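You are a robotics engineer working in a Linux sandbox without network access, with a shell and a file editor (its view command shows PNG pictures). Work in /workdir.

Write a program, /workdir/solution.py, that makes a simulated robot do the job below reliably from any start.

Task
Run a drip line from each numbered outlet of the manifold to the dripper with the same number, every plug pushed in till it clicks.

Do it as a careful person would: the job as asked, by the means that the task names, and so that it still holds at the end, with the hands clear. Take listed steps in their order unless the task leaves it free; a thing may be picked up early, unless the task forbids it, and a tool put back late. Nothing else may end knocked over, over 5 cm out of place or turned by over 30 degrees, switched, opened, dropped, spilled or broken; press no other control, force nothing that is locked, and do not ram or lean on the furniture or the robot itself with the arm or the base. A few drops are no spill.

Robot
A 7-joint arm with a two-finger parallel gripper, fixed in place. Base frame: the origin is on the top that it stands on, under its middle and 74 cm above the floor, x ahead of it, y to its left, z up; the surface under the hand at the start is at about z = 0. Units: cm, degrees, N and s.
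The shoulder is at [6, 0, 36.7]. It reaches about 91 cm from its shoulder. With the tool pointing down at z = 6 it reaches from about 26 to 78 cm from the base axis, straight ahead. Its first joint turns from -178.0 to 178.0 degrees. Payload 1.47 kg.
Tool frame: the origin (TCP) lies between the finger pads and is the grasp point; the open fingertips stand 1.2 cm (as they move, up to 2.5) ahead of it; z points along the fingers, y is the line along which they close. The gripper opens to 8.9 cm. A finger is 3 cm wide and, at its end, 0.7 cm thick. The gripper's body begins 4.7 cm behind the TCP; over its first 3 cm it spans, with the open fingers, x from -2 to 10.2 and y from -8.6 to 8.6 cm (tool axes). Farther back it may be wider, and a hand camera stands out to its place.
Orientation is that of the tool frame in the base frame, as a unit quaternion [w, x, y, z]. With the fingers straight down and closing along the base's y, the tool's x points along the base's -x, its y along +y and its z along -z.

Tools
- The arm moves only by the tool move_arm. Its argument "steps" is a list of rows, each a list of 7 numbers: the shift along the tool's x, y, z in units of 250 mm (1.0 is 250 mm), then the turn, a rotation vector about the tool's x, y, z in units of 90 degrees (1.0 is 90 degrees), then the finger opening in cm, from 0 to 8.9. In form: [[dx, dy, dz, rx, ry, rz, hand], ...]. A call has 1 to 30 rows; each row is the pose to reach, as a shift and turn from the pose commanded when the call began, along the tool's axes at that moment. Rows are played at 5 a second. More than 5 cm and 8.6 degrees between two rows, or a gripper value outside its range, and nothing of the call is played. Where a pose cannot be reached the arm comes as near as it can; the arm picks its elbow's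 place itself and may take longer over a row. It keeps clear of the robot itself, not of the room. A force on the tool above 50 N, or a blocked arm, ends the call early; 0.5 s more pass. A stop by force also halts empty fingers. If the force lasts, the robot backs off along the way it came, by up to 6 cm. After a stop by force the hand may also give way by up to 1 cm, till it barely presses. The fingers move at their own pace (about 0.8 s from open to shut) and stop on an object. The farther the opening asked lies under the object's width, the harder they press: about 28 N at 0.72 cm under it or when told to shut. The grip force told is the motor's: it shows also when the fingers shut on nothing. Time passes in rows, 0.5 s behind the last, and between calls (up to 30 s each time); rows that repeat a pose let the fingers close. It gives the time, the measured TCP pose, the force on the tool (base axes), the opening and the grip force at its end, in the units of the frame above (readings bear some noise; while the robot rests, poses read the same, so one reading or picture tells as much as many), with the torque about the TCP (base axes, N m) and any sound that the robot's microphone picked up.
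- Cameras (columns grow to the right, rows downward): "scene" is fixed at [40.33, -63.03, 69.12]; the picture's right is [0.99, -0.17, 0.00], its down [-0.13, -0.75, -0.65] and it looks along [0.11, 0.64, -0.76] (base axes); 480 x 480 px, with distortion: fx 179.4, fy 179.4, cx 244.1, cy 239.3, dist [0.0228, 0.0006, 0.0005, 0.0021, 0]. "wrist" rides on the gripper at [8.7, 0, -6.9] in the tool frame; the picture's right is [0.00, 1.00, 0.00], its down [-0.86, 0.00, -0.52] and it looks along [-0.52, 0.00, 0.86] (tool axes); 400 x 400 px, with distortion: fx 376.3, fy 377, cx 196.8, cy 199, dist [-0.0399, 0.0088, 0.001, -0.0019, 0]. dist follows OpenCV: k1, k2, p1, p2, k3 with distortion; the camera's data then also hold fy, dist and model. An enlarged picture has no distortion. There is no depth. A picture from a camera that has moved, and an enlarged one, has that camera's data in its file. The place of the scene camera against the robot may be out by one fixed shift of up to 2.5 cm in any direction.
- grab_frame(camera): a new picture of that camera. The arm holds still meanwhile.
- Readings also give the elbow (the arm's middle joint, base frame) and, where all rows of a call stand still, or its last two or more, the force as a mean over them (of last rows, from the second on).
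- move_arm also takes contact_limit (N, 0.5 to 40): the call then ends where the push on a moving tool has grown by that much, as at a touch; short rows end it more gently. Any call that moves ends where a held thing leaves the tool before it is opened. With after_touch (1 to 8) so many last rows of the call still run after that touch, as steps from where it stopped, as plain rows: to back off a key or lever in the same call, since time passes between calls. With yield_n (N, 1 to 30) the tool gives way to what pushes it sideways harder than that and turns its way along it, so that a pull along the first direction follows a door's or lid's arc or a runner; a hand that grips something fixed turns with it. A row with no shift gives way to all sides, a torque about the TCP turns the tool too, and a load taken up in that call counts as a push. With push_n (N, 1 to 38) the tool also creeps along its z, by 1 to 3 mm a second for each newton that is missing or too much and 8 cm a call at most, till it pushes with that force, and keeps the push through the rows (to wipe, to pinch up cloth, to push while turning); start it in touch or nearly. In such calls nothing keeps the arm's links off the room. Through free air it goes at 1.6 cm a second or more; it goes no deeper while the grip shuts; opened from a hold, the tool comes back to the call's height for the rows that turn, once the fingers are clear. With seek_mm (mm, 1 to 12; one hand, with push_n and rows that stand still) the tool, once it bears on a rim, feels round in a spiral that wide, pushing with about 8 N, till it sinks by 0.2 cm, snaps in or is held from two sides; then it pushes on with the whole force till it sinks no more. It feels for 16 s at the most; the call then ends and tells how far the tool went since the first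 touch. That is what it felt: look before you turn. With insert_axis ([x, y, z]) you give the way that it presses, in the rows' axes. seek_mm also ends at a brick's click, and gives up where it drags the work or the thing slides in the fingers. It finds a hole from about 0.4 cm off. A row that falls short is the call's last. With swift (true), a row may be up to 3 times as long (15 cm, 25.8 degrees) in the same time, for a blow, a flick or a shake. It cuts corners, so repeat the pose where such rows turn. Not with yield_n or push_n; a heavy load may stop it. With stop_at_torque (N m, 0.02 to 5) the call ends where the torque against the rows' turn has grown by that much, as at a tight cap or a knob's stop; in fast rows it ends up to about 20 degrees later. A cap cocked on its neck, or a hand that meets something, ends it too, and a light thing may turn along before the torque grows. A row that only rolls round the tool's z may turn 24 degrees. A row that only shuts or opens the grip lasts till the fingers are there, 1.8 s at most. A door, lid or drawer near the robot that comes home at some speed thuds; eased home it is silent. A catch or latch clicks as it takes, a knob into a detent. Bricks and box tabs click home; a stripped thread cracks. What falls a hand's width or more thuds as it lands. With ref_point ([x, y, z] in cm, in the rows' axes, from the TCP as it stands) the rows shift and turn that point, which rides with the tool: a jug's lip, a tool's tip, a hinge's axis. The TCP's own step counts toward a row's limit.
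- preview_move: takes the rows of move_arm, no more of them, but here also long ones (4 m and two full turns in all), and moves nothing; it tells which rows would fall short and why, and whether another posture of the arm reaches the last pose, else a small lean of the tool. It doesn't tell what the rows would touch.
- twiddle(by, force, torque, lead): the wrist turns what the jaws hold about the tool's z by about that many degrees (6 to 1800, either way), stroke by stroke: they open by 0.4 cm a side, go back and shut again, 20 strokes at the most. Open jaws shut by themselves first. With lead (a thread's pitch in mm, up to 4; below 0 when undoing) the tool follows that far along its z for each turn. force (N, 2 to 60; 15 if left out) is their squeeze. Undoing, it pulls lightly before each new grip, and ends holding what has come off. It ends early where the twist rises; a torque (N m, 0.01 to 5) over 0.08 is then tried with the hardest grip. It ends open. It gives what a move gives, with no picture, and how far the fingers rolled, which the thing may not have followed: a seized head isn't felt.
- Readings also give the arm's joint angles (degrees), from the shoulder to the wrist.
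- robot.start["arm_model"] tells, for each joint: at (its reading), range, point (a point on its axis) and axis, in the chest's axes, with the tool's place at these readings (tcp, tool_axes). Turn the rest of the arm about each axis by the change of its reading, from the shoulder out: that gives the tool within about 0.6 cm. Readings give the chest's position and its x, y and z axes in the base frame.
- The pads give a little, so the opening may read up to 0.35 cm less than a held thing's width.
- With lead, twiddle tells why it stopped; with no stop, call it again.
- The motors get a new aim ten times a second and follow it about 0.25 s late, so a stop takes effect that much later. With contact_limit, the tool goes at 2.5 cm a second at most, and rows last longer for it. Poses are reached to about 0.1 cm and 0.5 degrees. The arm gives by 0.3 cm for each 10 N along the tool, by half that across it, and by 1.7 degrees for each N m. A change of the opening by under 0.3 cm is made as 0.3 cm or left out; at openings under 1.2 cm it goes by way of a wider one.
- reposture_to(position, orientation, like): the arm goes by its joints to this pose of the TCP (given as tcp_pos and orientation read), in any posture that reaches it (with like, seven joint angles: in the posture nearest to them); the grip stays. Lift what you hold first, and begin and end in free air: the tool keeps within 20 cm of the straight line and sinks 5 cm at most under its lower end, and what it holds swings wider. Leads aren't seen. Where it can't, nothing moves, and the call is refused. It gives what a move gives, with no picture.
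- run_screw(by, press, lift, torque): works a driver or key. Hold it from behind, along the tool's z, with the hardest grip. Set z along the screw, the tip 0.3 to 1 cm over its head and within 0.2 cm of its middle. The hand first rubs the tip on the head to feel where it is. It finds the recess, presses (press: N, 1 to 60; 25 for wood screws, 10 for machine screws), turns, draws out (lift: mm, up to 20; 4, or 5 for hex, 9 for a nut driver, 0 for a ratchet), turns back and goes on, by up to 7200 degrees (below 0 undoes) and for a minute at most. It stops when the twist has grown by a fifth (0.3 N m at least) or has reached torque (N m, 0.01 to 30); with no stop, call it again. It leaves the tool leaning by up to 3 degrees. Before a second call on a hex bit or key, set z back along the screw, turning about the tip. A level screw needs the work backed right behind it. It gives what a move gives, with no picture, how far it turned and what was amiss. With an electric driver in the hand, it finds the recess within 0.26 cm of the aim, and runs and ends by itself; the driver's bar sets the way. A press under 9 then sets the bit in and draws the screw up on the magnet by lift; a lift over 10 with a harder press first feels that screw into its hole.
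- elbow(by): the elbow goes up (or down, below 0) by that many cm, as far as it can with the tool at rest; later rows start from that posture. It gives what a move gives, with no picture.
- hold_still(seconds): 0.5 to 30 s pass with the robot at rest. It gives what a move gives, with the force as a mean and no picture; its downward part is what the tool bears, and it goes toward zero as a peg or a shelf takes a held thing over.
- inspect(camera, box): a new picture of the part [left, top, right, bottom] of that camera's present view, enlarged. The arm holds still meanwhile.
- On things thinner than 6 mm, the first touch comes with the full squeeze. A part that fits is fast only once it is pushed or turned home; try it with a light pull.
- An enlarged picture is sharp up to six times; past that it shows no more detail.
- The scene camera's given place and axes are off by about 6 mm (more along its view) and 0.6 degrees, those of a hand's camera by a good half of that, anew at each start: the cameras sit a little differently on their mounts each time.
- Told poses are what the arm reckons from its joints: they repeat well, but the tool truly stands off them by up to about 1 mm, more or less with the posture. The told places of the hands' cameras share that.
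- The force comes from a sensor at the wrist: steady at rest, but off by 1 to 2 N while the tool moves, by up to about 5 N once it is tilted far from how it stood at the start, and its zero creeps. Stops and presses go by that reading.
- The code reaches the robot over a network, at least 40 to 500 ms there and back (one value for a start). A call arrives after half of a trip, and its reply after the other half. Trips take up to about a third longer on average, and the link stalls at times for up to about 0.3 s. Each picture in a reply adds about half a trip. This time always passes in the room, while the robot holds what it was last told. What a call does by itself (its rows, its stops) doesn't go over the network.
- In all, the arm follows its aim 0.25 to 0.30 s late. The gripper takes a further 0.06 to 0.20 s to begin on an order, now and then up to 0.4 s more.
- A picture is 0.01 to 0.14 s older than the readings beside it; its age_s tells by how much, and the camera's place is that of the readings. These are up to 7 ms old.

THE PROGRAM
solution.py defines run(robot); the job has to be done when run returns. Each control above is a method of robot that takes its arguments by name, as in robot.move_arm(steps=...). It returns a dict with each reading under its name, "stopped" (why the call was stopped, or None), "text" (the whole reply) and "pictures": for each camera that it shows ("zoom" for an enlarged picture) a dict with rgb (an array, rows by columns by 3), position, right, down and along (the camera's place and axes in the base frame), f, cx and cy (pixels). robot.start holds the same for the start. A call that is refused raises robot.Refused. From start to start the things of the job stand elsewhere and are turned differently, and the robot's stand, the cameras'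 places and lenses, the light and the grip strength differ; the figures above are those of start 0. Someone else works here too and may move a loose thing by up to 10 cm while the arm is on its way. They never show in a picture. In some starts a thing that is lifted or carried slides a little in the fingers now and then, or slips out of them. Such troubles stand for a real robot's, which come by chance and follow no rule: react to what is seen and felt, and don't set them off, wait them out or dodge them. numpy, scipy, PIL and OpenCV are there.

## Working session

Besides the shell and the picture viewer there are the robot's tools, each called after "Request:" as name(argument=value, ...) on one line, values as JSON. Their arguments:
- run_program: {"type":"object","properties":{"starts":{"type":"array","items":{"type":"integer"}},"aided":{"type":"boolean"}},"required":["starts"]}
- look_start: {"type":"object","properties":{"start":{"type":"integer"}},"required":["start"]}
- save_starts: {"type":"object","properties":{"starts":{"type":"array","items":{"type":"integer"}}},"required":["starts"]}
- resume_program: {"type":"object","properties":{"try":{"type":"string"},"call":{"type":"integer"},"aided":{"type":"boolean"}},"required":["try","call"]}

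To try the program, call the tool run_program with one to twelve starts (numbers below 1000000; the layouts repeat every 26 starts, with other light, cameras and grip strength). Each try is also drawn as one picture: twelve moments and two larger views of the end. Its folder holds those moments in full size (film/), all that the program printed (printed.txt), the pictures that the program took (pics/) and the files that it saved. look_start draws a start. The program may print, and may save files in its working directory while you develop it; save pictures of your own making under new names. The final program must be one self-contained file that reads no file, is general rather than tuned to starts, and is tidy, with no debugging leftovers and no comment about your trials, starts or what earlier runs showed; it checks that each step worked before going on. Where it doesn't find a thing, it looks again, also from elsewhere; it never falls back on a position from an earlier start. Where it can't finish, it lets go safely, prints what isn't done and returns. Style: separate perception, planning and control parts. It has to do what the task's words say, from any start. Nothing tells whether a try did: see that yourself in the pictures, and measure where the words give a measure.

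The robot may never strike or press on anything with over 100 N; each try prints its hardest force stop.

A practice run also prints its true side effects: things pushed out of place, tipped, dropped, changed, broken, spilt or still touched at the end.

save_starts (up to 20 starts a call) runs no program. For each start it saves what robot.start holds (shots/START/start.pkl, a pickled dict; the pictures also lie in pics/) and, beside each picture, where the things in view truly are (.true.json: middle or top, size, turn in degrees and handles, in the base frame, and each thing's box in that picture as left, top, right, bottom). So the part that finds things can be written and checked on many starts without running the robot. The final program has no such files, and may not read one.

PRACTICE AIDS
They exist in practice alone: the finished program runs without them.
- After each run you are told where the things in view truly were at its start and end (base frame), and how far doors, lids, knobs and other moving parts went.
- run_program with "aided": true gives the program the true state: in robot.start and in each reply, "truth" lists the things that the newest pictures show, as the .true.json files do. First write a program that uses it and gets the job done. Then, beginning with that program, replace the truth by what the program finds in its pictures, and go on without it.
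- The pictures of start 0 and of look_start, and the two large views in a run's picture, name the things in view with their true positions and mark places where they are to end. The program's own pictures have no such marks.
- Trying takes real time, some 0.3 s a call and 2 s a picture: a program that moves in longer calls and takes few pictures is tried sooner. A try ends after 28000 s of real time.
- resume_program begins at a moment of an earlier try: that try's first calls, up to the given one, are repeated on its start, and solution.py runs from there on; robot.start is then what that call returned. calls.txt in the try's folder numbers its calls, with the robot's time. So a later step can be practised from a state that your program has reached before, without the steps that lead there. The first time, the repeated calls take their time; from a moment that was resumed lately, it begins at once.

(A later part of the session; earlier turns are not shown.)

Request:
run_program(starts=[1,4,9,14], aided=true)

```text
start 1: the program ran to its end; ended at 319 s after 165 calls; force stops 0; side effects: none; picture: runs/015_start1/film.png
truly, at the start (base frame, cm): drip line middle [53.7, -45.3, 0.3]; drip line plug middle [42.0, -45.3, 0.7], turned 78.0 degrees; drip line plug middle [43.1, -40.4, 0.7], turned 78.0 degrees; drip line middle [44.3, -35.3, 0.3]; drip line plug middle [35.3, -43.0, 0.7], turned 115.0 degrees; drip line plug middle [33.2, -38.4, 0.7], turned 115.0 degrees; drip line middle [48.6, -19.4, 0.3]; drip line plug middle [39.6, -27.0, 0.7], turned 118.0 degrees; drip line plug middle [37.3, -22.6, 0.7], turned 118.0 degrees; drip line middle [42.8, -0.9, 0.3]; drip line plug middle [32.1, -2.4, 0.7], turned 83.0 degrees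; drip line plug middle [32.6, 2.6, 0.7], turned 84.0 degrees; drip line middle [60.8, -1.7, 0.3]; drip line plug middle [49.5, 1.3, 0.7], turned 63.0 degrees; drip line plug middle [51.7, 5.7, 0.7], turned 63.0 degrees
truly, at the end (base frame, cm): drip line middle [47.0, -52.0, 1.6]; drip line plug middle [32.7, -50.0, 4.5], turned 89.0 degrees; drip line plug middle [48.3, -38.9, 0.7], turned 15.0 degrees; drip line middle [44.1, -34.9, 0.3]; drip line plug middle [35.3, -42.9, 0.7], turned 118.0 degrees; drip line plug middle [33.2, -38.5, 0.7], turned 116.0 degrees; drip line middle [48.6, -19.4, 0.3]; drip line plug middle [39.6, -27.0, 0.7], turned 118.0 degrees; drip line plug middle [37.3, -22.6, 0.7], turned 118.0 degrees; drip line middle [42.8, -0.9, 0.3]; drip line plug middle [32.1, -2.4, 0.7], turned 83.0 degrees; drip line plug middle [32.6, 2.6, 0.7], turned 84.0 degrees; drip line middle [60.8, -1.7, 0.3]; drip line plug middle [49.5, 1.3, 0.7], turned 63.0 degrees; drip line plug middle [51.7, 5.7, 0.7], turned 63.0 degrees
done 0 setbacks 0 drags 6 EXC

start 4: the program ran to its end; ended at 1695 s after 951 calls; force stops 0; side effects: none; picture: runs/015_start4/film.png
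truly, at the start (base frame, cm): drip line middle [57.6, -5.2, 0.3]; drip line plug middle [46.0, -6.7, 0.7], turned 85.0 degrees; drip line plug middle [46.5, -1.7, 0.7], turned 85.0 degrees; drip line middle [55.5, 6.5, 0.3]; drip line plug middle [43.8, 7.2, 0.7], turned 74.0 degrees; drip line plug middle [45.2, 12.0, 0.7], turned 74.0 degrees; drip line middle [45.5, 26.1, 0.3]; drip line plug middle [33.9, 27.7, 0.7], turned 70.0 degrees; drip line plug middle [35.6, 32.4, 0.7], turned 70.0 degrees; drip line middle [47.4, 45.4, 0.3]; drip line plug middle [37.2, 40.4, 0.7], turned 111.0 degrees; drip line plug middle [35.4, 45.1, 0.7], turned 111.0 degrees; drip line middle [59.5, 52.3, 0.3]; drip line plug middle [48.0, 50.4, 0.7], turned 87.0 degrees; drip line plug middle [48.2, 55.4, 0.7], turned 87.0 degrees
truly, at the end (base frame, cm): drip line middle [42.3, 7.8, 2.7]; drip line plug middle [32.8, -4.9, 4.5], turned 93.0 degrees; drip line plug middle [32.7, 20.3, 4.5], turned 88.0 degrees; drip line middle [45.4, 8.1, 1.3]; drip line plug middle [32.8, 5.0, 4.4], turned 89.0 degrees; drip line plug middle [37.7, 19.1, 0.7], turned 49.0 degrees; drip line middle [42.3, 19.7, 2.6]; drip line plug middle [46.9, 6.5, 0.9], turned 110.0 degrees; drip line plug middle [32.8, 29.5, 4.5], turned 87.0 degrees; drip line middle [47.4, 45.4, 0.3]; drip line plug middle [37.2, 40.4, 0.7], turned 110.0 degrees; drip line plug middle [35.4, 45.1, 0.7], turned 111.0 degrees; drip line middle [59.5, 52.4, 0.3]; drip line plug middle [48.0, 50.4, 0.7], turned 87.0 degrees; drip line plug middle [48.2, 55.4, 0.7], turned 87.0 degrees
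done 1 setbacks 30 drags 10

start 9: the program ran to its end; ended at 1833 s after 861 calls; force stops 0; side effects: none; picture: runs/015_start9/film.png
truly, at the start (base frame, cm): drip line middle [51.5, 4.4, 0.3]; drip line plug middle [39.8, 4.5, 0.7], turned 77.0 degrees; drip line plug middle [40.9, 9.4, 0.7], turned 77.0 degrees; drip line middle [47.5, 15.5, 0.3]; drip line plug middle [36.7, 19.8, 0.7], turned 56.0 degrees; drip line plug middle [39.5, 24.0, 0.7], turned 56.0 degrees; drip line middle [46.7, 34.6, 0.3]; drip line plug middle [35.6, 30.7, 0.7], turned 97.0 degrees; drip line plug middle [35.0, 35.7, 0.7], turned 97.0 degrees; drip line middle [55.3, 52.9, 0.5]; drip line plug middle [44.7, 47.0, 0.7], turned 108.0 degrees; drip line plug middle [43.6, 54.0, 0.8], turned 97.0 degrees; drip line middle [45.7, 53.6, 0.3]; drip line plug middle [34.3, 50.7, 0.7], turned 92.0 degrees; drip line plug middle [34.2, 55.7, 0.7], turned 93.0 degrees
truly, at the end (base frame, cm): drip line middle [47.3, 25.4, 0.3]; drip line plug middle [37.3, 19.5, 0.7], turned 105.0 degrees; drip line plug middle [35.0, 26.2, 0.7], turned 98.0 degrees; drip line middle [42.2, 18.3, 2.7]; drip line plug middle [32.8, 5.1, 4.5], turned 93.0 degrees; drip line plug middle [32.7, 30.4, 4.5], turned 89.0 degrees; drip line middle [42.4, 27.0, 2.9]; drip line plug middle [32.7, 15.0, 4.5], turned 91.0 degrees; drip line plug middle [32.7, 39.6, 4.5], turned 89.0 degrees; drip line middle [55.4, 52.8, 0.5]; drip line plug middle [44.8, 46.8, 0.7], turned 107.0 degrees; drip line plug middle [43.5, 54.0, 0.8], turned 98.0 degrees; drip line middle [45.7, 53.6, 0.3]; drip line plug middle [34.3, 50.7, 0.7], turned 92.0 degrees; drip line plug middle [34.2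, 55.7, 0.7], turned 93.0 degrees
done 1 setbacks 26 drags 15

start 14: the program ran to its end; ended at 1817 s after 954 calls; force stops 0; side effects: none; picture: runs/015_start14/film.png
truly, at the start (base frame, cm): drip line middle [51.2, -38.8, 0.9]; drip line plug middle [50.7, -52.1, 0.7], turned 163.0 degrees; drip line plug middle [39.0, -43.8, 0.8], turned 129.0 degrees; drip line middle [53.7, -36.6, 0.3]; drip line plug middle [41.8, -37.2, 0.7], turned 78.0 degrees; drip line plug middle [43.5, -30.1, 0.7], turned 70.0 degrees; drip line middle [55.2, -20.7, 0.3]; drip line plug middle [43.9, -23.7, 0.7], turned 92.0 degrees; drip line plug middle [43.6, -18.7, 0.7], turned 92.0 degrees; drip line middle [46.6, -14.3, 0.3]; drip line plug middle [34.5, -14.8, 0.7], turned 68.0 degrees; drip line plug middle [36.4, -10.2, 0.7], turned 68.0 degrees; drip line middle [54.5, 2.4, 0.3]; drip line plug middle [42.8, 3.3, 0.7], turned 73.0 degrees; drip line plug middle [44.2, 8.1, 0.7], turned 73.0 degrees
truly, at the end (base frame, cm): drip line middle [43.8, -33.2, 2.1]; drip line plug middle [35.1, -46.1, 1.3], turned 130.0 degrees; drip line plug middle [32.7, -24.7, 4.5], turned 88.0 degrees; drip line middle [45.6, -37.2, 1.1]; drip line plug middle [32.8, -40.0, 4.4], turned 89.0 degrees; drip line plug middle [38.2, -26.5, 0.7], turned 52.0 degrees; drip line middle [46.4, -22.3, 2.3]; drip line plug middle [38.7, -30.2, 1.2], turned 107.0 degrees; drip line plug middle [32.7, -15.5, 4.5], turned 88.0 degrees; drip line middle [49.9, -27.9, 0.9]; drip line plug middle [37.9, -28.0, 0.8], turned 61.0 degrees; drip line plug middle [40.5, -21.1, 0.7], turned 57.0 degrees; drip line middle [57.9, -19.1, 0.3]; drip line plug middle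 [47.8, -26.6, 0.7], turned 112.0 degrees; drip line plug middle [45.7, -15.6, 0.7], turned 88.0 degrees
done 0 setbacks 32 drags 9
```

```bash
cd /workdir && cat runs/015_start1/out.txt | cut -c1-220; echo ------; cut -c1-220 runs/015_start4/out.txt | head -150
```

```text
   [25] mount_from_fingers [-0.05 -0.02  0.36]
   [25] locate_sockets ('ywrybwgrbg', array([-49.97, -39.94, -29.18, -24.59, -19.99, -15.37, -10.78,   0.02,   8.02,  16.03]), array([ 31.74, -49.97,   4.55]))
   [31] read_scene ('t=42', 8, [2.9, 7.3, 4.4], [])
   [33] find_again (array([ 42.24, -45.35]), -12, 0.9, array([0.08, 0.13]))
   [36] take (array([ 43.22, -45.57,   2.7 ]), 2.3, 0.0, 'short', 0.0, 1.19)
   [38] measure_hold (array([-1.11,  0.01,  1.97]), array([-0.11,  0.01, -0.03]), -0.2, 0.3)
   [38] find_hole ('yellow', array([ 31.74, -49.99,   4.55]), array([ 0.  , -0.02,  0.  ]))
   [43] tip_miss 0.1
   [49] heard snap [12.1, -1.8, -2.8]
   [52] seat_depth 1.14
   [59] read_scene ('t=96', 8, [3.6, 7.4, 4.7], [11.9])
   [61] find_again (array([ 42.46, -40.79]), -44, 0.94, array([0.01, 0.12]))
   [61] plan_drag Drag(place=array([ 45.96, -43.99]), yaw=-39.221871255475975, move=array([ 2.89, -2.77]), turn=0.0, lift=1.0, cost=1.9)
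   [63] tube_grasp (array([ 45.25, -43.6 ,   2.59]), 0.0)
   [66] take (array([ 45.25, -43.6 ,   2.59]), 1.6, 0.0, 'short', 0.0, 0.49)
   [77] read_scene ('t=132', 8, [3.4, 7.4, 4.5], [23.2])
   [79] find_again (array([ 47.66, -38.75]), -75, 0.93, array([-0.  ,  0.13]))
   [79] plan_drag Drag(place=array([ 48.99, -43.59]), yaw=-69.40989341643753, move=array([ 1.05, -3.86]), turn=50.0, lift=1.0, cost=np.float64(1.9))
   [81] tube_grasp (array([ 49.27, -44.34,   2.59]), 0.0)
   [84] take (array([ 49.27, -44.34,   2.59]), 1.6, 0.0, 'short', 0.0, 0.51)
   [88] heard thud [0.1, 0.1, -0.1]
   [95] read_scene ('t=170', 8, [2.7, 7.5, 4.3], [8.9])
   [97] find_again (array([ 42.41, -36.17]), -55, 0.93, array([0.05, 0.12]))
   [97] plan_drag Drag(place=array([ 45.76, -40.8 ]), yaw=-49.68824195970336, move=array([ 3.34, -4.98]), turn=0.0, lift=1.0, cost=np.float64(2.8))
   [99] tube_grasp (array([ 46.27, -41.41,   2.59]), 0.0)
   [102] take (array([ 46.27, -41.41,   2.59]), 1.6, 0.0, 'short', 0.0, 0.49)
   [113] read_scene ('t=208', 8, [3.6, 7.5, 4.0], [24.2])
   [115] find_again (array([ 45.98, -39.24]), -68, 0.93, array([0.05, 0.14]))
   [115] plan_drag Drag(place=array([ 48.6 , -45.12]), yaw=-63.00951082855398, move=array([ 1.48, -3.72]), turn=0.0, lift=1.0, cost=np.float64(2.5))
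   [117] tube_grasp (array([ 48.46, -45.19,   2.59]), 0.0)
   [121] take (array([ 48.46, -45.19,   2.59]), 1.6, 0.0, 'short', 0.0, 0.51)
   [132] read_scene ('t=248', 8, [3.4, 7.8, 4.7], [24.0])
   [134] find_again (array([ 48.49, -38.11]), -78, 0.93, array([0.01, 0.07]))
   [134] plan_drag Drag(place=array([ 50.34, -45.13]), yaw=-71.60135485560545, move=array([ 0.89, -3.9 ]), turn=50.0, lift=1.0, cost=np.float64(2.8))
   [136] tube_grasp (array([ 50.34, -45.13,   2.59]), 0.0)
   [139] take (array([ 50.34, -45.13,   2.59]), 1.6, 0.0, 'short', 0.0, 0.51)
   [150] read_scene ('t=287', 8, [3.3, 7.9, 4.6], [23.9])
   [152] find_again (array([ 44.5 , -36.73]), -59, 0.95, array([0.07, 0.34]))
   [152] plan_drag Drag(place=array([ 47.37, -41.47]), yaw=-52.83968044975588, move=array([ 3.1 , -5.13]), turn=0.0, lift=1.0, cost=np.float64(2.7))
   [154] tube_grasp (array([ 47.37, -41.47,   2.59]), 0.0)
   [157] take (array([ 47.37, -41.47,   2.59]), 1.6, 0.0, 'short', 0.0, 0.43)
Traceback (most recent call last):
  File "solution.py", line 1545, in run
    try: run_plain(REC)
         ~~~~~~~~~^^^^^
  File "solution.py", line 1504, in run
    job.run()
    ~~~~~~~^^
  File "solution.py", line 1486, in run
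    if not self.step():
           ~~~~~~~~~^^
  File "solution.py", line 1472, in step
    scene = self.look()
  File "solution.py", line 1409, in look
    scenes.append(self.overview(shift))
                  ~~~~~~~~~~~~~^^^^^^^
  File "solution.py", line 1390, in overview
    self.arm.unwind(*pose)
    ~~~~~~~~~~~~~~~^^^^^^^
  File "solution.py", line 1127, in unwind
    self.read(self.robot.reposture_to(position=tcp.tolist(), orientation=w.tolist(),
              ~~~~~~~~~~~~~~~~~~~~~~~^^^^^^^^^^^^^^^^^^^^^^^^^^^^^^^^^^^^^^^^^^^^^^^
  File "solution.py", line 1516, in call
    r = getattr(s._r, name)(**kw); s.log.append((name, kw, r)); s.t = r.get('time_s', s.t)
Refused: it found no way there; nothing moved

cpu 33 calls 165
------
   [23] mount_from_fingers [ 0.19 -0.09 -0.01]
   [23] locate_sockets ('ywrybwgrb', array([-4.82,  5.18, 15.99, 20.58, 25.19, 29.78, 34.39, 45.17, 53.12]), array([31.55, -4.82,  4.57]))
   [39] locate_sockets ('ywrybwgrbg', array([-4.81,  5.19, 15.99, 20.6 , 25.19, 29.79, 34.39, 45.19, 53.15, 61.18]), array([31.6 , -4.81,  4.57]))
   [46] read_scene ('t=56', 10, [3.9, 4.4, 2.8, 3.7, 4.4], [])
   [48] find_again (array([46.68, -1.64]), -5, 0.91, array([ 0.05, -0.08]))
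   [52] take (array([47.67, -1.73,  2.7 ]), 2.3, 0.0, 'short', 0.0, 1.2)
   [54] measure_hold (array([-1.02,  0.  ,  1.99]), array([-0.02,  0.  , -0.01]), -0.3, 0.1)
   [54] find_hole ('yellow', array([31.58, 20.5 ,  4.57]), array([ 0. , -0.1,  0. ]))
   [59] tip_miss 0.04
   [66] heard snap [18.4, -1.1, -3.2]
   [69] seat_depth 1.18
   [76] read_scene ('t=113', 10, [6.3, 3.3, 4.3, 2.9, 4.4], [0.7])
   [82] read_scene ('t=124', 9, [2.7, 4.8, 3.7, 3.0], [])
   [88] read_scene ('t=134', 8, [8.8, 5.0, 3.7, 4.0], [1.2])
   [90] find_again (array([44.79,  2.12]), 63, 0.93, array([0.02, 0.04]))
   [94] take (array([45.24,  3.02,  2.7 ]), 2.3, 0.0, 'short', 0.0, 1.32)
   [96] measure_hold (array([-1.13,  0.01,  1.82]), array([-0.13,  0.01, -0.18]), 7.0, -0.2)
   [96] find_hole ('yellow', array([31.61, -4.94,  4.56]), array([ 0.01, -0.12, -0.02]))
   [101] tip_miss 0.09
   [107] heard snap [14.3, 2.7, -1.3]
   [110] seat_depth 0.86
   [118] read_scene ('t=190', 10, [2.9, 3.4, 4.9, 2.6, 4.3], [22.2, 22.2])
   [120] find_again (array([43.98,  7.29]), -16, 0.92, array([ 0.11, -0.06]))
   [124] take (array([44.94,  7.02,  2.7 ]), 2.3, 0.0, 'short', 0.0, 1.23)
   [126] measure_hold (array([-1.1 ,  0.01,  1.97]), array([-0.1 ,  0.01, -0.03]), -0.1, 0.4)
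   [126] find_hole ('white', array([31.62,  5.09,  4.54]), array([ 0.02, -0.1 , -0.03]))
   [131] tip_miss 0.12
   [138] heard snap [15.9, -0.3, -2.7]
   [141] seat_depth 1.22
   [149] read_scene ('t=243', 9, [2.5, 3.9, 4.8, 3.8], [4.9, 4.9])
   [155] read_scene ('t=254', 6, [4.9, 4.1, 3.2], [])
   [161] read_scene ('t=263', 7, [5.2, 4.5, 4.5], [0.0, 11.7])
   [163] find_again (array([35.78, 32.42]), -20, 0.91, array([ 0.12, -0.17]))
   [166] take (array([36.72, 32.08,  2.7 ]), 2.3, 0.0, 'short', 0.0, 1.2)
   [168] measure_hold (array([-1.1 ,  0.  ,  1.97]), array([-0.1 ,  0.  , -0.03]), -0.1, 0.1)
   [168] find_hole ('white', array([31.59, 29.66,  4.56]), array([ 0.01, -0.12, -0.02]))
   [172] tip_miss 0.11
   [178] heard snap [12.7, 0.7, -1.1]
   [181] seat_depth 1.28
   [189] read_scene ('t=309', 9, [2.3, 8.1, 3.6, 4.9], [4.5, 4.5, 16.7])
   [189] plan_drag Drag(place=array([38.12, 26.74]), yaw=-13.16362699721286, move=array([ 5.8 , -1.52]), turn=0.0, lift=1.0, cost=2.4)
   [191] tube_grasp (array([38.08, 26.6 ,  2.59]), 0.0)
   [194] take (array([38.08, 26.6 ,  2.59]), 1.6, 0.0, 'short', 0.0, 0.48)
   [205] read_scene ('t=339', 9, [3.2, 6.5, 3.6, 4.5], [3.3, 3.3, 10.5])
   [205] plan_drag Drag(place=array([39.84, 22.76]), yaw=21.54486260998045, move=array([5.56, 2.27]), turn=0.0, lift=1.0, cost=np.float64(2.4))
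   [207] tube_grasp (array([40.64, 22.91,  2.59]), 0.0)
   [210] take (array([40.64, 22.91,  2.59]), 1.6, 0.0, 'short', 0.0, 0.48)
   [221] read_scene ('t=368', 9, [2.7, 6.9, 3.0, 4.6], [2.7, 2.7, 17.4])
   [223] find_again (array([40.4, 19.2]), 47, 0.74, array([-0.03, -0.11]))
   [223] plan_drag Drag(place=array([43.5 , 22.79]), yaw=46.04141845768148, move=array([2.72, 2.93]), turn=0.0, lift=1.0, cost=np.float64(1.9))
   [225] tube_grasp (array([43.61, 22.69,  2.59]), 0.0)
   [228] take (array([43.61, 22.69,  2.59]), 1.6, 0.0, 'short', 0.0, 0.48)
   [238] read_scene ('t=398', 9, [6.0, 5.8, 3.5, 4.7], [1.2, 1.2, 15.3])
   [240] find_again (array([41.21, 17.85]), 49, 0.73, array([-0.13, -0.29]))
   [240] plan_drag Drag(place=array([45.33, 22.73]), yaw=48.629601424881464, move=array([2.63, 3.01]), turn=0.0, lift=1.0, cost=np.float64(2.5))
   [242] tube_grasp (array([45.33, 22.73,  2.59]), 0.0)
   [245] take (array([45.33, 22.73,  2.59]), 1.6, 0.0, 'short', 0.0, 0.51)
   [256] read_scene ('t=429', 9, [10.7, 6.2, 3.6, 4.9], [0.7, 0.0, 14.6])
   [262] read_scene ('t=440', 4, [3.8, 5.0], [])
   [268] read_scene ('t=448', 7, [6.1, 5.0, 8.7], [0.0, 19.3])
   [278] heard pop [0.1, 0.6, -0.9]
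   [292] read_scene ('t=487', 9, [9.9, 6.7, 3.0, 4.8], [1.2, 11.1])
   [298] read_scene ('t=498', 5, [4.9, 3.9], [])
   [304] read_scene ('t=506', 8, [11.1, 6.3, 4.8, 7.2], [2.1, 18.5])
   [306] find_again (array([41.78,  1.2 ]), 56, 0.96, array([0.78, 0.9 ]))
   [310] take (array([42.33,  2.04,  2.7 ]), 2.3, 0.0, 'short', 0.0, 1.29)
   [312] measure_hold None
   [312] find_hole None
Setback: the plug doesn't sit well in the fingers.
   [321] read_scene ('t=545', 9, [9.1, 6.6, 3.9, 4.9], [0.4, 10.4])
   [327] read_scene ('t=556', 5, [5.1, 4.0], [])
   [333] read_scene ('t=565', 8, [10.3, 6.0, 4.8, 7.2], [1.7, 18.8])
   [335] find_again (array([42.05, 17.04]), 54, 0.92, array([ 0.07, -0.04]))
   [338] STOP stopped in row 14: the force on the tool changed by as much as was asked; the commanded po [42.29, 18.09, 3.07] [-1.8, 0.3, 3.1]
   [339] take (array([42.64, 17.85,  2.7 ]), 2.3, 0.0, 'short', 0.37, 1.23)
   [340] STOP stopped in row 13: the force on the tool changed by as much as was asked; the commanded po [36.22, 5.18, 7.66] [0.0, 0.7, -0.5]
Setback: the carry ended early (stopped in row 13: the force on the tool changed by as much as was asked; the commanded pose now lies on the row's line, as far along as the tool got).
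   [341] STOP stopped in row 2: the force on the tool changed by as much as was asked; the commanded pos [36.27, 5.27, 7.54] [-0.4, 1.0, 0.4]
   [350] read_scene ('t=604', 9, [8.4, 8.0, 3.3, 4.9], [4.5, 4.5])
   [352] find_again (array([42.1 ,  1.48]), 58, 0.96, array([0.52, 1.16]))
   [354] STOP stopped in row 14: the force on the tool changed by as much as was asked; the commanded po [42.48, 2.3, 3.12] [-2.0, 0.7, 3.8]
   [355] take (array([42.64,  2.32,  2.7 ]), 2.3, 0.03, 'short', 0.42, 1.23)
   [357] measure_hold (array([-1.13,  0.  ,  2.34]), array([-0.13,  0.  , -0.08]), 2.5, -0.1)
   [357] find_hole ('yellow', array([31.62, -4.91,  4.54]), array([ 0.01,  0.03, -0.02]))
   [362] tip_miss 0.1
   [367] heard snap [12.1, 1.9, 5.6]
   [370] seat_depth 1.17
   [378] read_scene ('t=656', 9, [3.6, 6.2, 3.0, 4.4], [6.9, 6.9, 6.2])
   [378] plan_drag Drag(place=array([43.16, 19.39]), yaw=21.487512308725297, move=array([10.5 ,  5.82]), turn=0.0, lift=1.0, cost=np.float64(5.699999999999999))
   [380] tube_grasp (array([43.16, 19.39,  2.59]), 0.0)
   [383] take (array([43.16, 19.39,  2.59]), 1.6, 0.0, 'short', 0.0, 0.45)
   [388] heard thud [-0.9, 0.7, -1.2]
   [394] read_scene ('t=688', 9, [2.6, 5.5, 3.6, 4.8], [5.6, 5.6, 19.9])
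   [396] find_again (array([52.21, 17.14]), 65, 0.91, array([-0.  ,  0.03]))
   [400] take (array([52.63, 18.05,  2.7 ]), 2.3, 0.0, 'short', 0.0, 1.29)
   [401] STOP stopped in row 15: the force on the tool changed by as much as was asked; the commanded po [36.56, 5.22, 7.21] [0.8, 0.9, -0.7]
Setback: the carry ended early (stopped in row 15: the force on the tool changed by as much as was asked; the commanded pose now lies on the row's line, as far along as the tool got).
   [402] STOP stopped in row 2: the force on the tool changed by as much as was asked; the commanded pos [36.59, 5.22, 7.18] [0.2, 0.4, -0.5]
   [410] read_scene ('t=727', 9, [2.0, 8.1, 3.2, 4.8], [6.2, 6.2, 6.1])
   [412] find_again (array([39.19, 10.84]), 25, 0.91, array([0.18, 0.09]))
   [415] take (array([40.1 , 11.26,  2.7 ]), 2.3, 0.0, 'short', 0.0, 1.2)
   [416] STOP stopped in row 10: the force on the tool changed by as much as was asked; the commanded po [36.41, 5.17, 7.41] [0.5, 0.7, -0.7]
Setback: the carry ended early (stopped in row 10: the force on the tool changed by as much as was asked; the commanded pose now lies on the row's line, as far along as the tool got).
   [417] STOP stopped in row 2: the force on the tool changed by as much as was asked; the commanded pos [36.47, 5.21, 7.32] [0.4, 1.0, 0.1]
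   [425] read_scene ('t=761', 9, [2.0, 7.6, 3.6, 4.7], [7.4, 7.4, 5.9])
   [427] find_again (array([38.4 , 11.48]), 20, 0.9, array([0.09, 0.02]))
   [430] take (array([39.34, 11.82,  2.7 ]), 2.3, 0.0, 'short', 0.0, 1.2)
   [431] STOP stopped in row 9: the force on the tool changed by as much as was asked; the commanded pos [36.37, 5.21, 7.35] [0.3, 0.4, -0.1]
Setback: the carry ended early (stopped in row 9: the force on the tool changed by as much as was asked; the commanded pose now lies on the row's line, as far along as the tool got).
   [432] STOP stopped in row 2: the force on the tool changed by as much as was asked; the commanded pos [36.42, 5.24, 7.27] [0.4, 0.6, -0.5]
   [441] read_scene ('t=797', 9, [2.1, 7.5, 3.1, 4.7], [7.8, 7.8, 7.1])
   [441] plan_drag Drag(place=array([48.72, 15.74]), yaw=38.39808601141438, move=array([ 3.53, -1.88]), turn=0.0, lift=1.0, cost=np.float64(6.1))
   [443] tube_grasp (array([48.72, 15.74,  2.59]), 0.0)
   [446] take (array([48.72, 15.74,  2.59]), 1.6, 0.0, 'short', 0.0, 0.45)
   [456] read_scene ('t=825', 9, [3.4, 5.4, 3.9, 4.2], [6.1, 6.1, 20.4])
   [458] find_again (array([48.72, 12.94]), 52, 0.93, array([0.05, 0.17]))
   [462] take (array([49.46, 13.89,  2.7 ]), 2.3, 0.05, 'short', 0.0, 1.29)
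   [463] STOP stopped in row 13: the force on the tool changed by as much as was asked; the commanded po [36.47, 5.2, 6.93] [-0.1, 0.4, -0.6]
Setback: the carry ended early (stopped in row 13: the force on the tool changed by as much as was asked; the commanded pose now lies on the row's line, as far along as the tool got).
   [464] STOP stopped in row 2: the force on the tool changed by as much as was asked; the commanded pos [36.48, 5.2, 6.88] [0.3, 1.0, -0.1]
   [473] read_scene ('t=866', 9, [2.2, 8.2, 4.2, 5.1], [6.5, 6.5, 4.9])
   [473] plan_drag Drag(place=array([49.85, 16.89]), yaw=47.84236545113304, move=array([ 3.35, -2.19]), turn=0.0, lift=1.0, cost=np.float64(6.7))
   [475] tube_grasp (array([49.2 , 16.39,  2.59]), 0.0)
   [478] take (array([49.2 , 16.39,  2.59]), 1.6, 0.0, 'short', 0.0, 0.45)
   [488] read_scene ('t=895', 9, [2.6, 2.9, 4.5], [6.8, 6.8, 0.0])
   [494] read_scene ('t=906', 6, [4.7, 3.7], [])
   [500] read_scene ('t=915', 7, [4.8, 7.3], [0.0, 0.0])
Setback: no line was found to go on with.
   [506] read_scene ('t=924', 9, [2.2, 4.0, 4.9], [7.7, 7.7, 0.0])
   [512] read_scene ('t=934', 6, [4.9, 3.9], [])
   [518] read_scene ('t=943', 7, [4.7, 8.2], [0.0, 0.0])
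Setback: no line was found to go on with.
   [524] read_scene ('t=952', 9, [2.1, 22.5, 3.3, 4.6], [7.0, 7.0, 4.0])
   [526] find_again (array([38.29, 19.62]), -44, 0.5, array([ 0.15, -0.17]))
   [526] plan_drag Drag(place=array([47.78, 19.04]), yaw=29.827885461251373, move=array([3.95, 0.63]), turn=0.0, lift=1.0, cost=np.float64(6.05))
   [528] tube_grasp (array([48.48, 19.44,  2.59]), 0.0)
   [531] take (array([48.48, 19.44,  2.59]), 1.6, 0.0, 'short', 0.0, 0.48)
   [542] read_scene ('t=984', 9, [1.9, 5.4, 3.4, 5.1], [6.2, 6.2, 20.7])
   [542] plan_drag Drag(place=array([51.57, 20.  ]), yaw=49.47990939736559, move=array([2.6 , 3.04]), turn=0.0, lift=1.0, cost=np.float64(1.9))
   [544] tube_grasp (array([51.68, 19.9 ,  2.59]), 0.0)
   [547] take (array([51.68, 19.9 ,  2.59]), 1.6, 0.0, 'short', 0.0, 0.48)
   [558] read_scene ('t=1013', 9, [2.0, 5.6, 3.7, 4.7], [6.1, 6.1, 19.7])
   [560] find_again (array([51.32, 18.75]), 59, 0.91, array([-0.02, -0.1 ]))
   [563] take (array([51.83, 19.61,  2.7 ]), 2.3, 0.0, 'short', 0.0, 1.23)
   [564] STOP stopped in row 13: the force on the tool changed by as much as was asked; the commanded po [36.05, 5.17, 7.59] [0.7, 1.0, -0.3]
Setback: the carry ended early (stopped in row 13: the force on the tool changed by as much as was asked; the commanded pose now lies on the row's line, as far along as the tool got).
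   [565] STOP stopped in row 2: the force on the tool changed by as much as was asked; the commanded pos [36.08, 5.11, 7.49] [0.6, 1.0, -0.2]
   [573] read_scene ('t=1051', 9, [3.1, 9.9, 3.6, 4.8], [8.0, 8.0, 1.2])
   [579] read_scene ('t=1062', 5, [4.8, 3.7], [])
   [585] read_scene ('t=1071', 7, [9.4, 5.0, 9.8], [0.0, 0.1])
```

```bash
cd /workdir && cut -c1-200 runs/015_start9/out.txt | head -90; echo; cut -c1-200 runs/015_start14/out.txt | head -80
```

```text
   [25] mount_from_fingers [ 0.21 -0.15  0.26]
   [25] locate_sockets ('ywrybwgrbg', array([ 4.97, 14.96, 25.75, 30.35, 34.95, 39.55, 44.14, 54.87, 62.88, 70.92]), array([31.71,  4.97,  4.54]))
   [31] read_scene ('t=47', 10, [3.2, 2.9, 2.4, 2.3, 3.2], [])
   [33] find_again (array([41.04,  9.27]), -12, 0.91, array([-0.11,  0.11]))
   [36] take (array([42.02,  9.06,  2.7 ]), 2.3, 0.0, 'short', 0.0, 1.2)
   [38] measure_hold None
   [38] find_hole ('yellow', array([31.66, 30.32,  4.57]), array([-0.02, -0.03,  0.04]))
Setback: the plug doesn't sit well in the fingers.
   [39] STOP stopped in row 7: the force on the tool changed by as much as was asked; the commanded pos [36.12, 30.31, 3.94] [-0.2, -0.2, 0.4]
   [47] read_scene ('t=94', 10, [4.2, 4.9, 4.7, 2.8, 3.1], [])
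   [49] find_again (array([34.08, 21.51]), 4, 0.91, array([-0.06,  0.09]))
   [52] take (array([35.08, 21.57,  2.7 ]), 2.3, 0.01, 'short', 0.0, 1.2)
   [54] measure_hold (array([-1.12,  0.01,  1.95]), array([-0.12,  0.01, -0.05]), 0.3, -0.1)
   [54] find_hole ('yellow', array([31.68,  4.89,  4.59]), array([-0.03, -0.08,  0.05]))
   [59] tip_miss 0.09
   [63] heard snap [8.1, -0.6, -2.2]
   [66] seat_depth 1.18
   [73] read_scene ('t=152', 10, [3.4, 3.1, 3.5, 3.2, 2.9], [24.2])
   [75] find_again (array([39.03, 20.75]), -39, 0.91, array([-0.06,  0.09]))
   [78] take (array([39.81, 20.12,  2.7 ]), 2.3, 0.0, 'short', 0.0, 1.33)
   [80] measure_hold None
   [80] find_hole ('yellow', array([31.67, 30.3 ,  4.55]), array([ 0.01, -0.02, -0.02]))
Setback: the plug doesn't sit well in the fingers.
   [81] STOP stopped in row 7: the force on the tool changed by as much as was asked; the commanded pos [36.23, 30.28, 3.79] [-0.3, -0.4, 1.0]
   [84] heard thud [-0.4, 0.3, 0.5]
   [90] read_scene ('t=194', 10, [3.4, 3.0, 3.5, 3.6, 3.4], [20.8])
   [92] find_again (array([39.63, 21.78]), -42, 0.92, array([-0.05,  0.12]))
   [95] take (array([40.37, 21.11,  2.7 ]), 2.3, 0.0, 'short', 0.0, 1.27)
   [97] measure_hold None
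   [97] find_hole ('yellow', array([31.67, 30.3 ,  4.55]), array([-0.,  0.,  0.]))
Setback: the plug doesn't sit well in the fingers.
   [98] STOP stopped in row 7: the force on the tool changed by as much as was asked; the commanded pos [36.16, 30.27, 3.84] [-0.3, -0.8, 0.8]
   [101] heard thud [-0.8, 0.0, 0.6]
   [107] read_scene ('t=237', 10, [2.9, 2.9, 4.4, 3.3, 3.1], [25.8])
   [109] find_again (array([38.16, 19.88]), -34, 0.92, array([-0.07,  0.09]))
   [113] take (array([38.99, 19.33,  2.7 ]), 2.3, 0.0, 'short', 0.0, 1.27)
   [115] measure_hold None
   [115] find_hole ('yellow', array([31.66, 30.3 ,  4.57]), array([-0.01, -0.  ,  0.02]))
Setback: the plug doesn't sit well in the fingers.
   [116] STOP stopped in row 7: the force on the tool changed by as much as was asked; the commanded pos [36.2, 30.34, 3.86] [-0.5, -0.8, 0.7]
   [119] heard thud [-0.8, 0.1, 0.7]
   [124] read_scene ('t=281', 10, [2.6, 3.0, 3.5, 3.7, 3.1], [26.4])
   [126] find_again (array([37.87, 19.62]), -32, 0.92, array([-0.01,  0.09]))
   [129] take (array([38.72, 19.09,  2.7 ]), 2.3, 0.0, 'short', 0.0, 1.25)
   [131] measure_hold None
   [131] find_hole ('yellow', array([31.67, 30.3 ,  4.55]), array([ 0.01, -0.  , -0.02]))
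Setback: the plug doesn't sit well in the fingers.
   [132] STOP stopped in row 7: the force on the tool changed by as much as was asked; the commanded pos [36.2, 30.26, 3.84] [-0.4, -0.8, 0.8]
   [135] heard thud [-0.9, 0.3, 0.6]
   [141] read_scene ('t=326', 10, [2.8, 2.9, 3.2, 3.7, 3.0], [22.3])
   [141] plan_drag Drag(place=array([47.95, 13.11]), yaw=-30.959250335105175, move=array([ 2.98, -2.66]), turn=0.0, lift=1.0, cost=np.float64(4.75))
   [143] tube_grasp (array([48.64, 12.7 ,  2.59]), 0.0)
   [146] take (array([48.64, 12.7 ,  2.59]), 1.6, 0.0, 'short', 0.0, 0.44)
   [157] read_scene ('t=362', 10, [2.6, 4.0, 3.3, 3.1, 3.2], [23.5])
   [159] find_again (array([41.01, 18.58]), -47, 0.92, array([-0.04,  0.18]))
   [162] take (array([41.69, 17.85,  2.7 ]), 2.3, 0.0, 'short', 0.0, 1.27)
   [164] measure_hold None
   [164] find_hole ('yellow', array([31.66, 30.3 ,  4.57]), array([-0.01, -0.  ,  0.02]))
Setback: the plug doesn't sit well in the fingers.
   [165] STOP stopped in row 7: the force on the tool changed by as much as was asked; the commanded pos [36.17, 30.35, 3.85] [-0.2, -1.0, 0.6]
   [168] heard thud [-0.8, -0.1, 0.6]
   [174] read_scene ('t=409', 10, [2.8, 3.0, 3.0, 3.2, 3.9], [24.4])
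   [174] plan_drag Drag(place=array([41.63, 16.99]), yaw=-29.38479413800347, move=array([3.13, 2.49]), turn=0.0, lift=1.0, cost=np.float64(4.15))
   [176] tube_grasp (array([41.7 , 17.12,  2.59]), 0.0)
   [179] take (array([41.7 , 17.12,  2.59]), 1.6, 0.0, 'short', 0.0, 0.47)
   [190] read_scene ('t=444', 10, [2.5, 3.0, 3.1, 3.5, 3.2], [11.7])
   [192] find_again (array([42.13, 23.31]), -55, 0.92, array([-0.11,  0.14]))
   [195] take (array([42.7 , 22.49,  2.7 ]), 2.3, 0.0, 'short', 0.0, 1.27)
   [197] measure_hold None
   [197] find_hole ('yellow', array([31.67, 30.32,  4.55]), array([ 0.01,  0.02, -0.02]))
Setback: the plug doesn't sit well in the fingers.
   [198] STOP stopped in row 7: the force on the tool changed by as much as was asked; the commanded pos [36.2, 30.31, 3.82] [-0.2, -0.7, 1.2]
   [201] heard thud [-0.8, 0.2, 0.8]
   [207] read_scene ('t=487', 10, [2.8, 3.0, 3.7, 3.3, 3.2], [21.2])
   [207] plan_drag Drag(place=array([49.73, 12.05]), yaw=-23.570999500705295, move=array([ 3.02, -2.62]), turn=0.0, lift=1.0, cost=np.float64(6.15))
   [209] tube_grasp (array([50.4 , 11.59,  2.59]), 0.0)
   [213] take (array([50.4 , 11.59,  2.59]), 1.6, 0.0, 'short', 0.0, 0.47)
   [224] read_scene ('t=525', 10, [2.9, 3.1, 3.5, 2.9, 3.2], [30.5])
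   [224] plan_drag Drag(place=array([57.13,  8.55]), yaw=-115.59028510780668, move=array([-1.78, -3.58]), turn=50.0, lift=1.0, cost=np.float64(1.9))
   [226] tube_grasp (array([56.99,  8.62,  2.59]), 0.0)
   [230] take (array([56.99,  8.62,  2.59]), 1.6, 0.0, 'short', 0.0, 0.52)
   [235] heard thud [-0.4, -0.1, 1.2]
   [241] read_scene ('t=564', 10, [2.3, 2.8, 3.4, 3.7, 3.3], [29.8])
   [243] find_again (array([49.69, 17.75]), -80, 0.93, array([-0.12, -0.01]))
   [243] plan_drag Drag(place=array([51.14, 11.11]), yaw=-74.09772380048959, move=array([ 0.69, -3.94]), turn=50.0, lift=1.0, cost=np.float64(2.8))
   [245] tube_grasp (array([51.  , 11.06,  2.59]), 0.0)
   [249] take (array([51.  , 11.06,  2.59]), 1.6, 0.0, 'short', 0.0, 0.52)
   [254] heard thud [-0.4, -0.1, 0.8]
   [260] read_scene ('t=604', 10, [2.6, 3.6, 3.5, 3.4, 3.2], [29.1])
   [262] find_again (array([47.72, 17.44]), -69, 0.94, array([-0.05,  0.22]))

   [25] mount_from_fingers [ 0.15 -0.   -0.22]
   [25] locate_sockets ('ywrybwgrbg', array([-49.85, -39.84, -29.05, -24.46, -19.87, -15.28, -10.68,   0.1 ,   8.08,  16.07]), array([ 31.63, -49.85,   4.63]))
   [31] read_scene ('t=36', 10, [3.2, 5.2, 6.1, 2.7, 4.0], [])
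   [33] find_again (array([ 42.  , -37.16]), -12, 0.92, array([0.17, 0.24]))
   [35] find_again (array([ 39.15, -43.6 ]), 39, 0.91, array([0.29, 0.48]))
   [38] take (array([ 39.93, -42.96,   2.7 ]), 2.3, 0.0, 'short', 0.0, 1.22)
   [40] measure_hold (array([-1.03, -0.  ,  1.88]), array([-0.03, -0.  , -0.12]), 5.3, -0.2)
   [40] find_hole ('yellow', array([ 31.6 , -24.46,   4.61]), array([ 0.01,  0.  , -0.02]))
   [45] tip_miss 0.07
   [53] heard snap [21.2, -0.3, -4.6]
   [56] seat_depth 0.9
   [63] read_scene ('t=97', 10, [7.9, 5.4, 2.9, 5.5, 3.1], [3.7])
   [65] find_again (array([ 45.08, -41.58]), 62, 0.93, array([0.21, 0.43]))
   [68] take (array([ 45.54, -40.7 ,   2.7 ]), 2.3, 0.0, 'short', 0.0, 1.33)
   [70] measure_hold (array([-1.06,  0.01,  1.86]), array([-0.06,  0.01, -0.14]), 5.9, -0.1)
   [70] find_hole ('yellow', array([ 31.67, -49.85,   4.58]), array([ 0.04,  0.  , -0.05]))
   [75] tip_miss 0.08
   [81] heard snap [12.1, 0.5, -1.1]
   [84] seat_depth 0.89
   [92] read_scene ('t=155', 10, [6.0, 3.1, 4.7, 4.9, 3.1], [17.6, 17.6])
   [94] find_again (array([ 42.  , -37.15]), -12, 0.91, array([0.18, 0.28]))
   [97] take (array([ 42.98, -37.35,   2.7 ]), 2.3, 0.0, 'short', 0.0, 1.22)
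   [99] measure_hold (array([-1.1 ,  0.01,  1.92]), array([-0.1 ,  0.01, -0.08]), -2.3, 0.0)
   [99] find_hole ('white', array([ 31.62, -39.89,   4.62]), array([ 0.01, -0.05, -0.02]))
   [104] tip_miss 0.07
   [111] heard snap [15.1, 1.0, -1.3]
   [114] seat_depth 1.28
   [121] read_scene ('t=206', 9, [4.3, 4.6, 4.5, 3.0], [3.0, 3.0])
   [127] read_scene ('t=217', 6, [3.5, 3.9, 5.1], [])
   [133] read_scene ('t=226', 9, [7.3, 4.5, 4.9, 3.0], [8.8, 0.0])
   [135] find_again (array([ 44.03, -23.6 ]), 2, 0.91, array([0.05, 0.12]))
   [138] take (array([ 45.03, -23.56,   2.7 ]), 2.3, 0.0, 'short', 0.0, 1.22)
   [139] STOP stopped in row 9: the force on the tool changed by as much as was asked; the commanded pos [36.11, -39.88, 7.56] [0.1, 0.4, 1.4]
Setback: the carry ended early (stopped in row 9: the force on the tool changed by as much as was asked; the commanded pose now lies on the row's line, as far along as the tool got).
   [140] STOP stopped in row 2: the force on the tool changed by as much as was asked; the commanded pos [36.07, -39.87, 7.49] [-0.3, 0.8, 0.7]
   [148] read_scene ('t=264', 8, [7.2, 5.4, 3.0], [0.8, 0.8])
   [150] find_again (array([ 36.51, -10.28]), -22, 0.9, array([ 0.04, -0.11]))
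   [153] take (array([ 37.44, -10.66,   2.7 ]), 2.3, 0.0, 'short', 0.0, 1.22)
   [155] measure_hold (array([0.23, 0.28, 1.65]), array([ 1.23,  0.28, -0.35]), -17.1, 7.0)
   [155] find_hole ('white', array([ 31.6 , -15.26,   4.58]), array([ 0.04,  0.03, -0.05]))
Setback: the plug doesn't sit well in the fingers.
   [156] STOP stopped in row 7: the force on the tool changed by as much as was asked; the commanded pos [36.06, -15.28, 4.0] [0.3, 0.3, -0.1]
   [165] read_scene ('t=302', 8, [6.7, 8.0, 2.9], [0.3, 0.3])
   [167] find_again (array([42.9 ,  3.25]), -17, 0.9, array([-0.01, -0.15]))
   [170] take (array([43.86,  2.96,  2.7 ]), 2.3, 0.0, 'short', 0.0, 1.22)
   [171] STOP stopped in row 15: the force on the tool changed by as much as was asked; the commanded po [36.04, -39.89, 7.67] [-0.5, 0.3, 1.4]
Setback: the carry ended early (stopped in row 15: the force on the tool changed by as much as was asked; the commanded pose now lies on the row's line, as far along as the tool got).
   [172] STOP stopped in row 2: the force on the tool changed by as much as was asked; the commanded pos [36.04, -39.87, 7.66] [-0.4, 1.1, 1.2]
   [180] read_scene ('t=352', 8, [8.0, 9.6, 10.7], [2.7, 2.7])
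   [182] find_again (array([ 45.12, -14.36]), -73, 0.92, array([-0.11, -0.12]))
   [184] find_again (array([ 35.21, -14.39]), -23, 0.92, array([-0.03, -0.08]))
   [184] plan_drag Drag(place=array([ 49.57, -24.56]), yaw=-52.79161299775503, move=array([ 8.31, -3.45]), turn=50.0, lift=1.0, cost=np.float64(7.35))
   [186] tube_grasp (array([ 49.21, -23.83,   2.59]), 0.0)
   [189] take (array([ 49.21, -23.83,   2.59]), 1.6, 0.0, 'short', 0.0, 0.49)
   [199] read_scene ('t=391', 8, [9.7, 6.0, 9.2], [7.2, 7.2])
   [201] find_again (array([ 46.41, -25.76]), -16, 0.91, array([0.03, 0.08]))
   [204] take (array([ 47.38, -26.03,   2.7 ]), 2.3, 0.0, 'short', 0.0, 1.22)
   [206] measure_hold None
   [206] find_hole ('white', array([ 31.59, -15.31,   4.6 ]), array([-0.01, -0.05,  0.02]))
Setback: the plug doesn't sit well in the fingers.
   [207] STOP stopped in row 7: the force on the tool changed by as much as was asked; the commanded pos [36.25, -15.28, 3.98] [0.1, 0.2, 0.4]
   [215] read_scene ('t=428', 7, [10.5, 8.1], [1.3, 1.3])
   [217] find_again (array([ 45.82, -35.18]), 64, 0.96, array([0.3 , 0.78]))
   [219] find_again (array([ 35.15, -14.47]), -25, 0.99, array([-0.03, -0.08]))
   [219] plan_drag Drag(place=array([ 48.83, -29.19]), yaw=60.98111761447242, move=array([7.  , 5.66]), turn=0.0, lift=1.0, cost=np.float64(5.1))
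   [221] tube_grasp (array([ 49.09, -28.42,   2.59]), 0.0)
   [224] take (array([ 49.09, -28.42,   2.59]), 1.6, 0.0, 'short', 0.0, 0.46)
   [235] read_scene ('t=472', 8, [9.4, 4.2, 8.8], [1.8, 1.8])
   [237] find_again (array([ 52.2 , -30.52]), 69, 0.9, array([0.02, 0.25]))
   [240] take (array([ 52.57, -29.59,   2.7 ]), 2.3, 0.0, 'short', 0.0, 1.22)
   [241] STOP stopped in row 14: the force on the tool changed by as much as was asked; the commanded po [36.12, -40.0, 7.62] [0.3, 0.6, 0.2]
Setback: the carry ended early (stopped in row 14: the force on the tool changed by as much as was asked; the commanded pose now lies on the row's line, as far along as the tool got).
   [242] STOP stopped in row 2: the force on the tool changed by as much as was asked; the commanded pos [36.16, -40.0, 7.61] [-0.2, 0.7, 0.7]
   [250] read_scene ('t=511', 8, [10.1, 11.6, 9.9], [3.7, 3.7])
   [252] find_again (array([ 42.72, -18.49]), -59, 0.94, array([-0.02, -0.14]))
   [254] find_again (array([ 35.15, -14.45]), -21, 0.94, array([ 0.08, -0.05]))
   [254] plan_drag Drag(place=array([ 46.26, -23.65]), yaw=-48.94666383718647, move=array([ 9.98, -6.66]), turn=0.0, lift=1.0, cost=np.float64(5.25))
   [256] tube_grasp (array([ 46.67, -24.36,   2.59]), 0.0)
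   [259] take (array([ 46.67, -24.36,   2.59]), 1.6, 0.0, 'short', 0.0, 0.49)
   [268] read_scene ('t=547', 8, [7.2, 8.5, 8.0], [8.8, 8.8])
```

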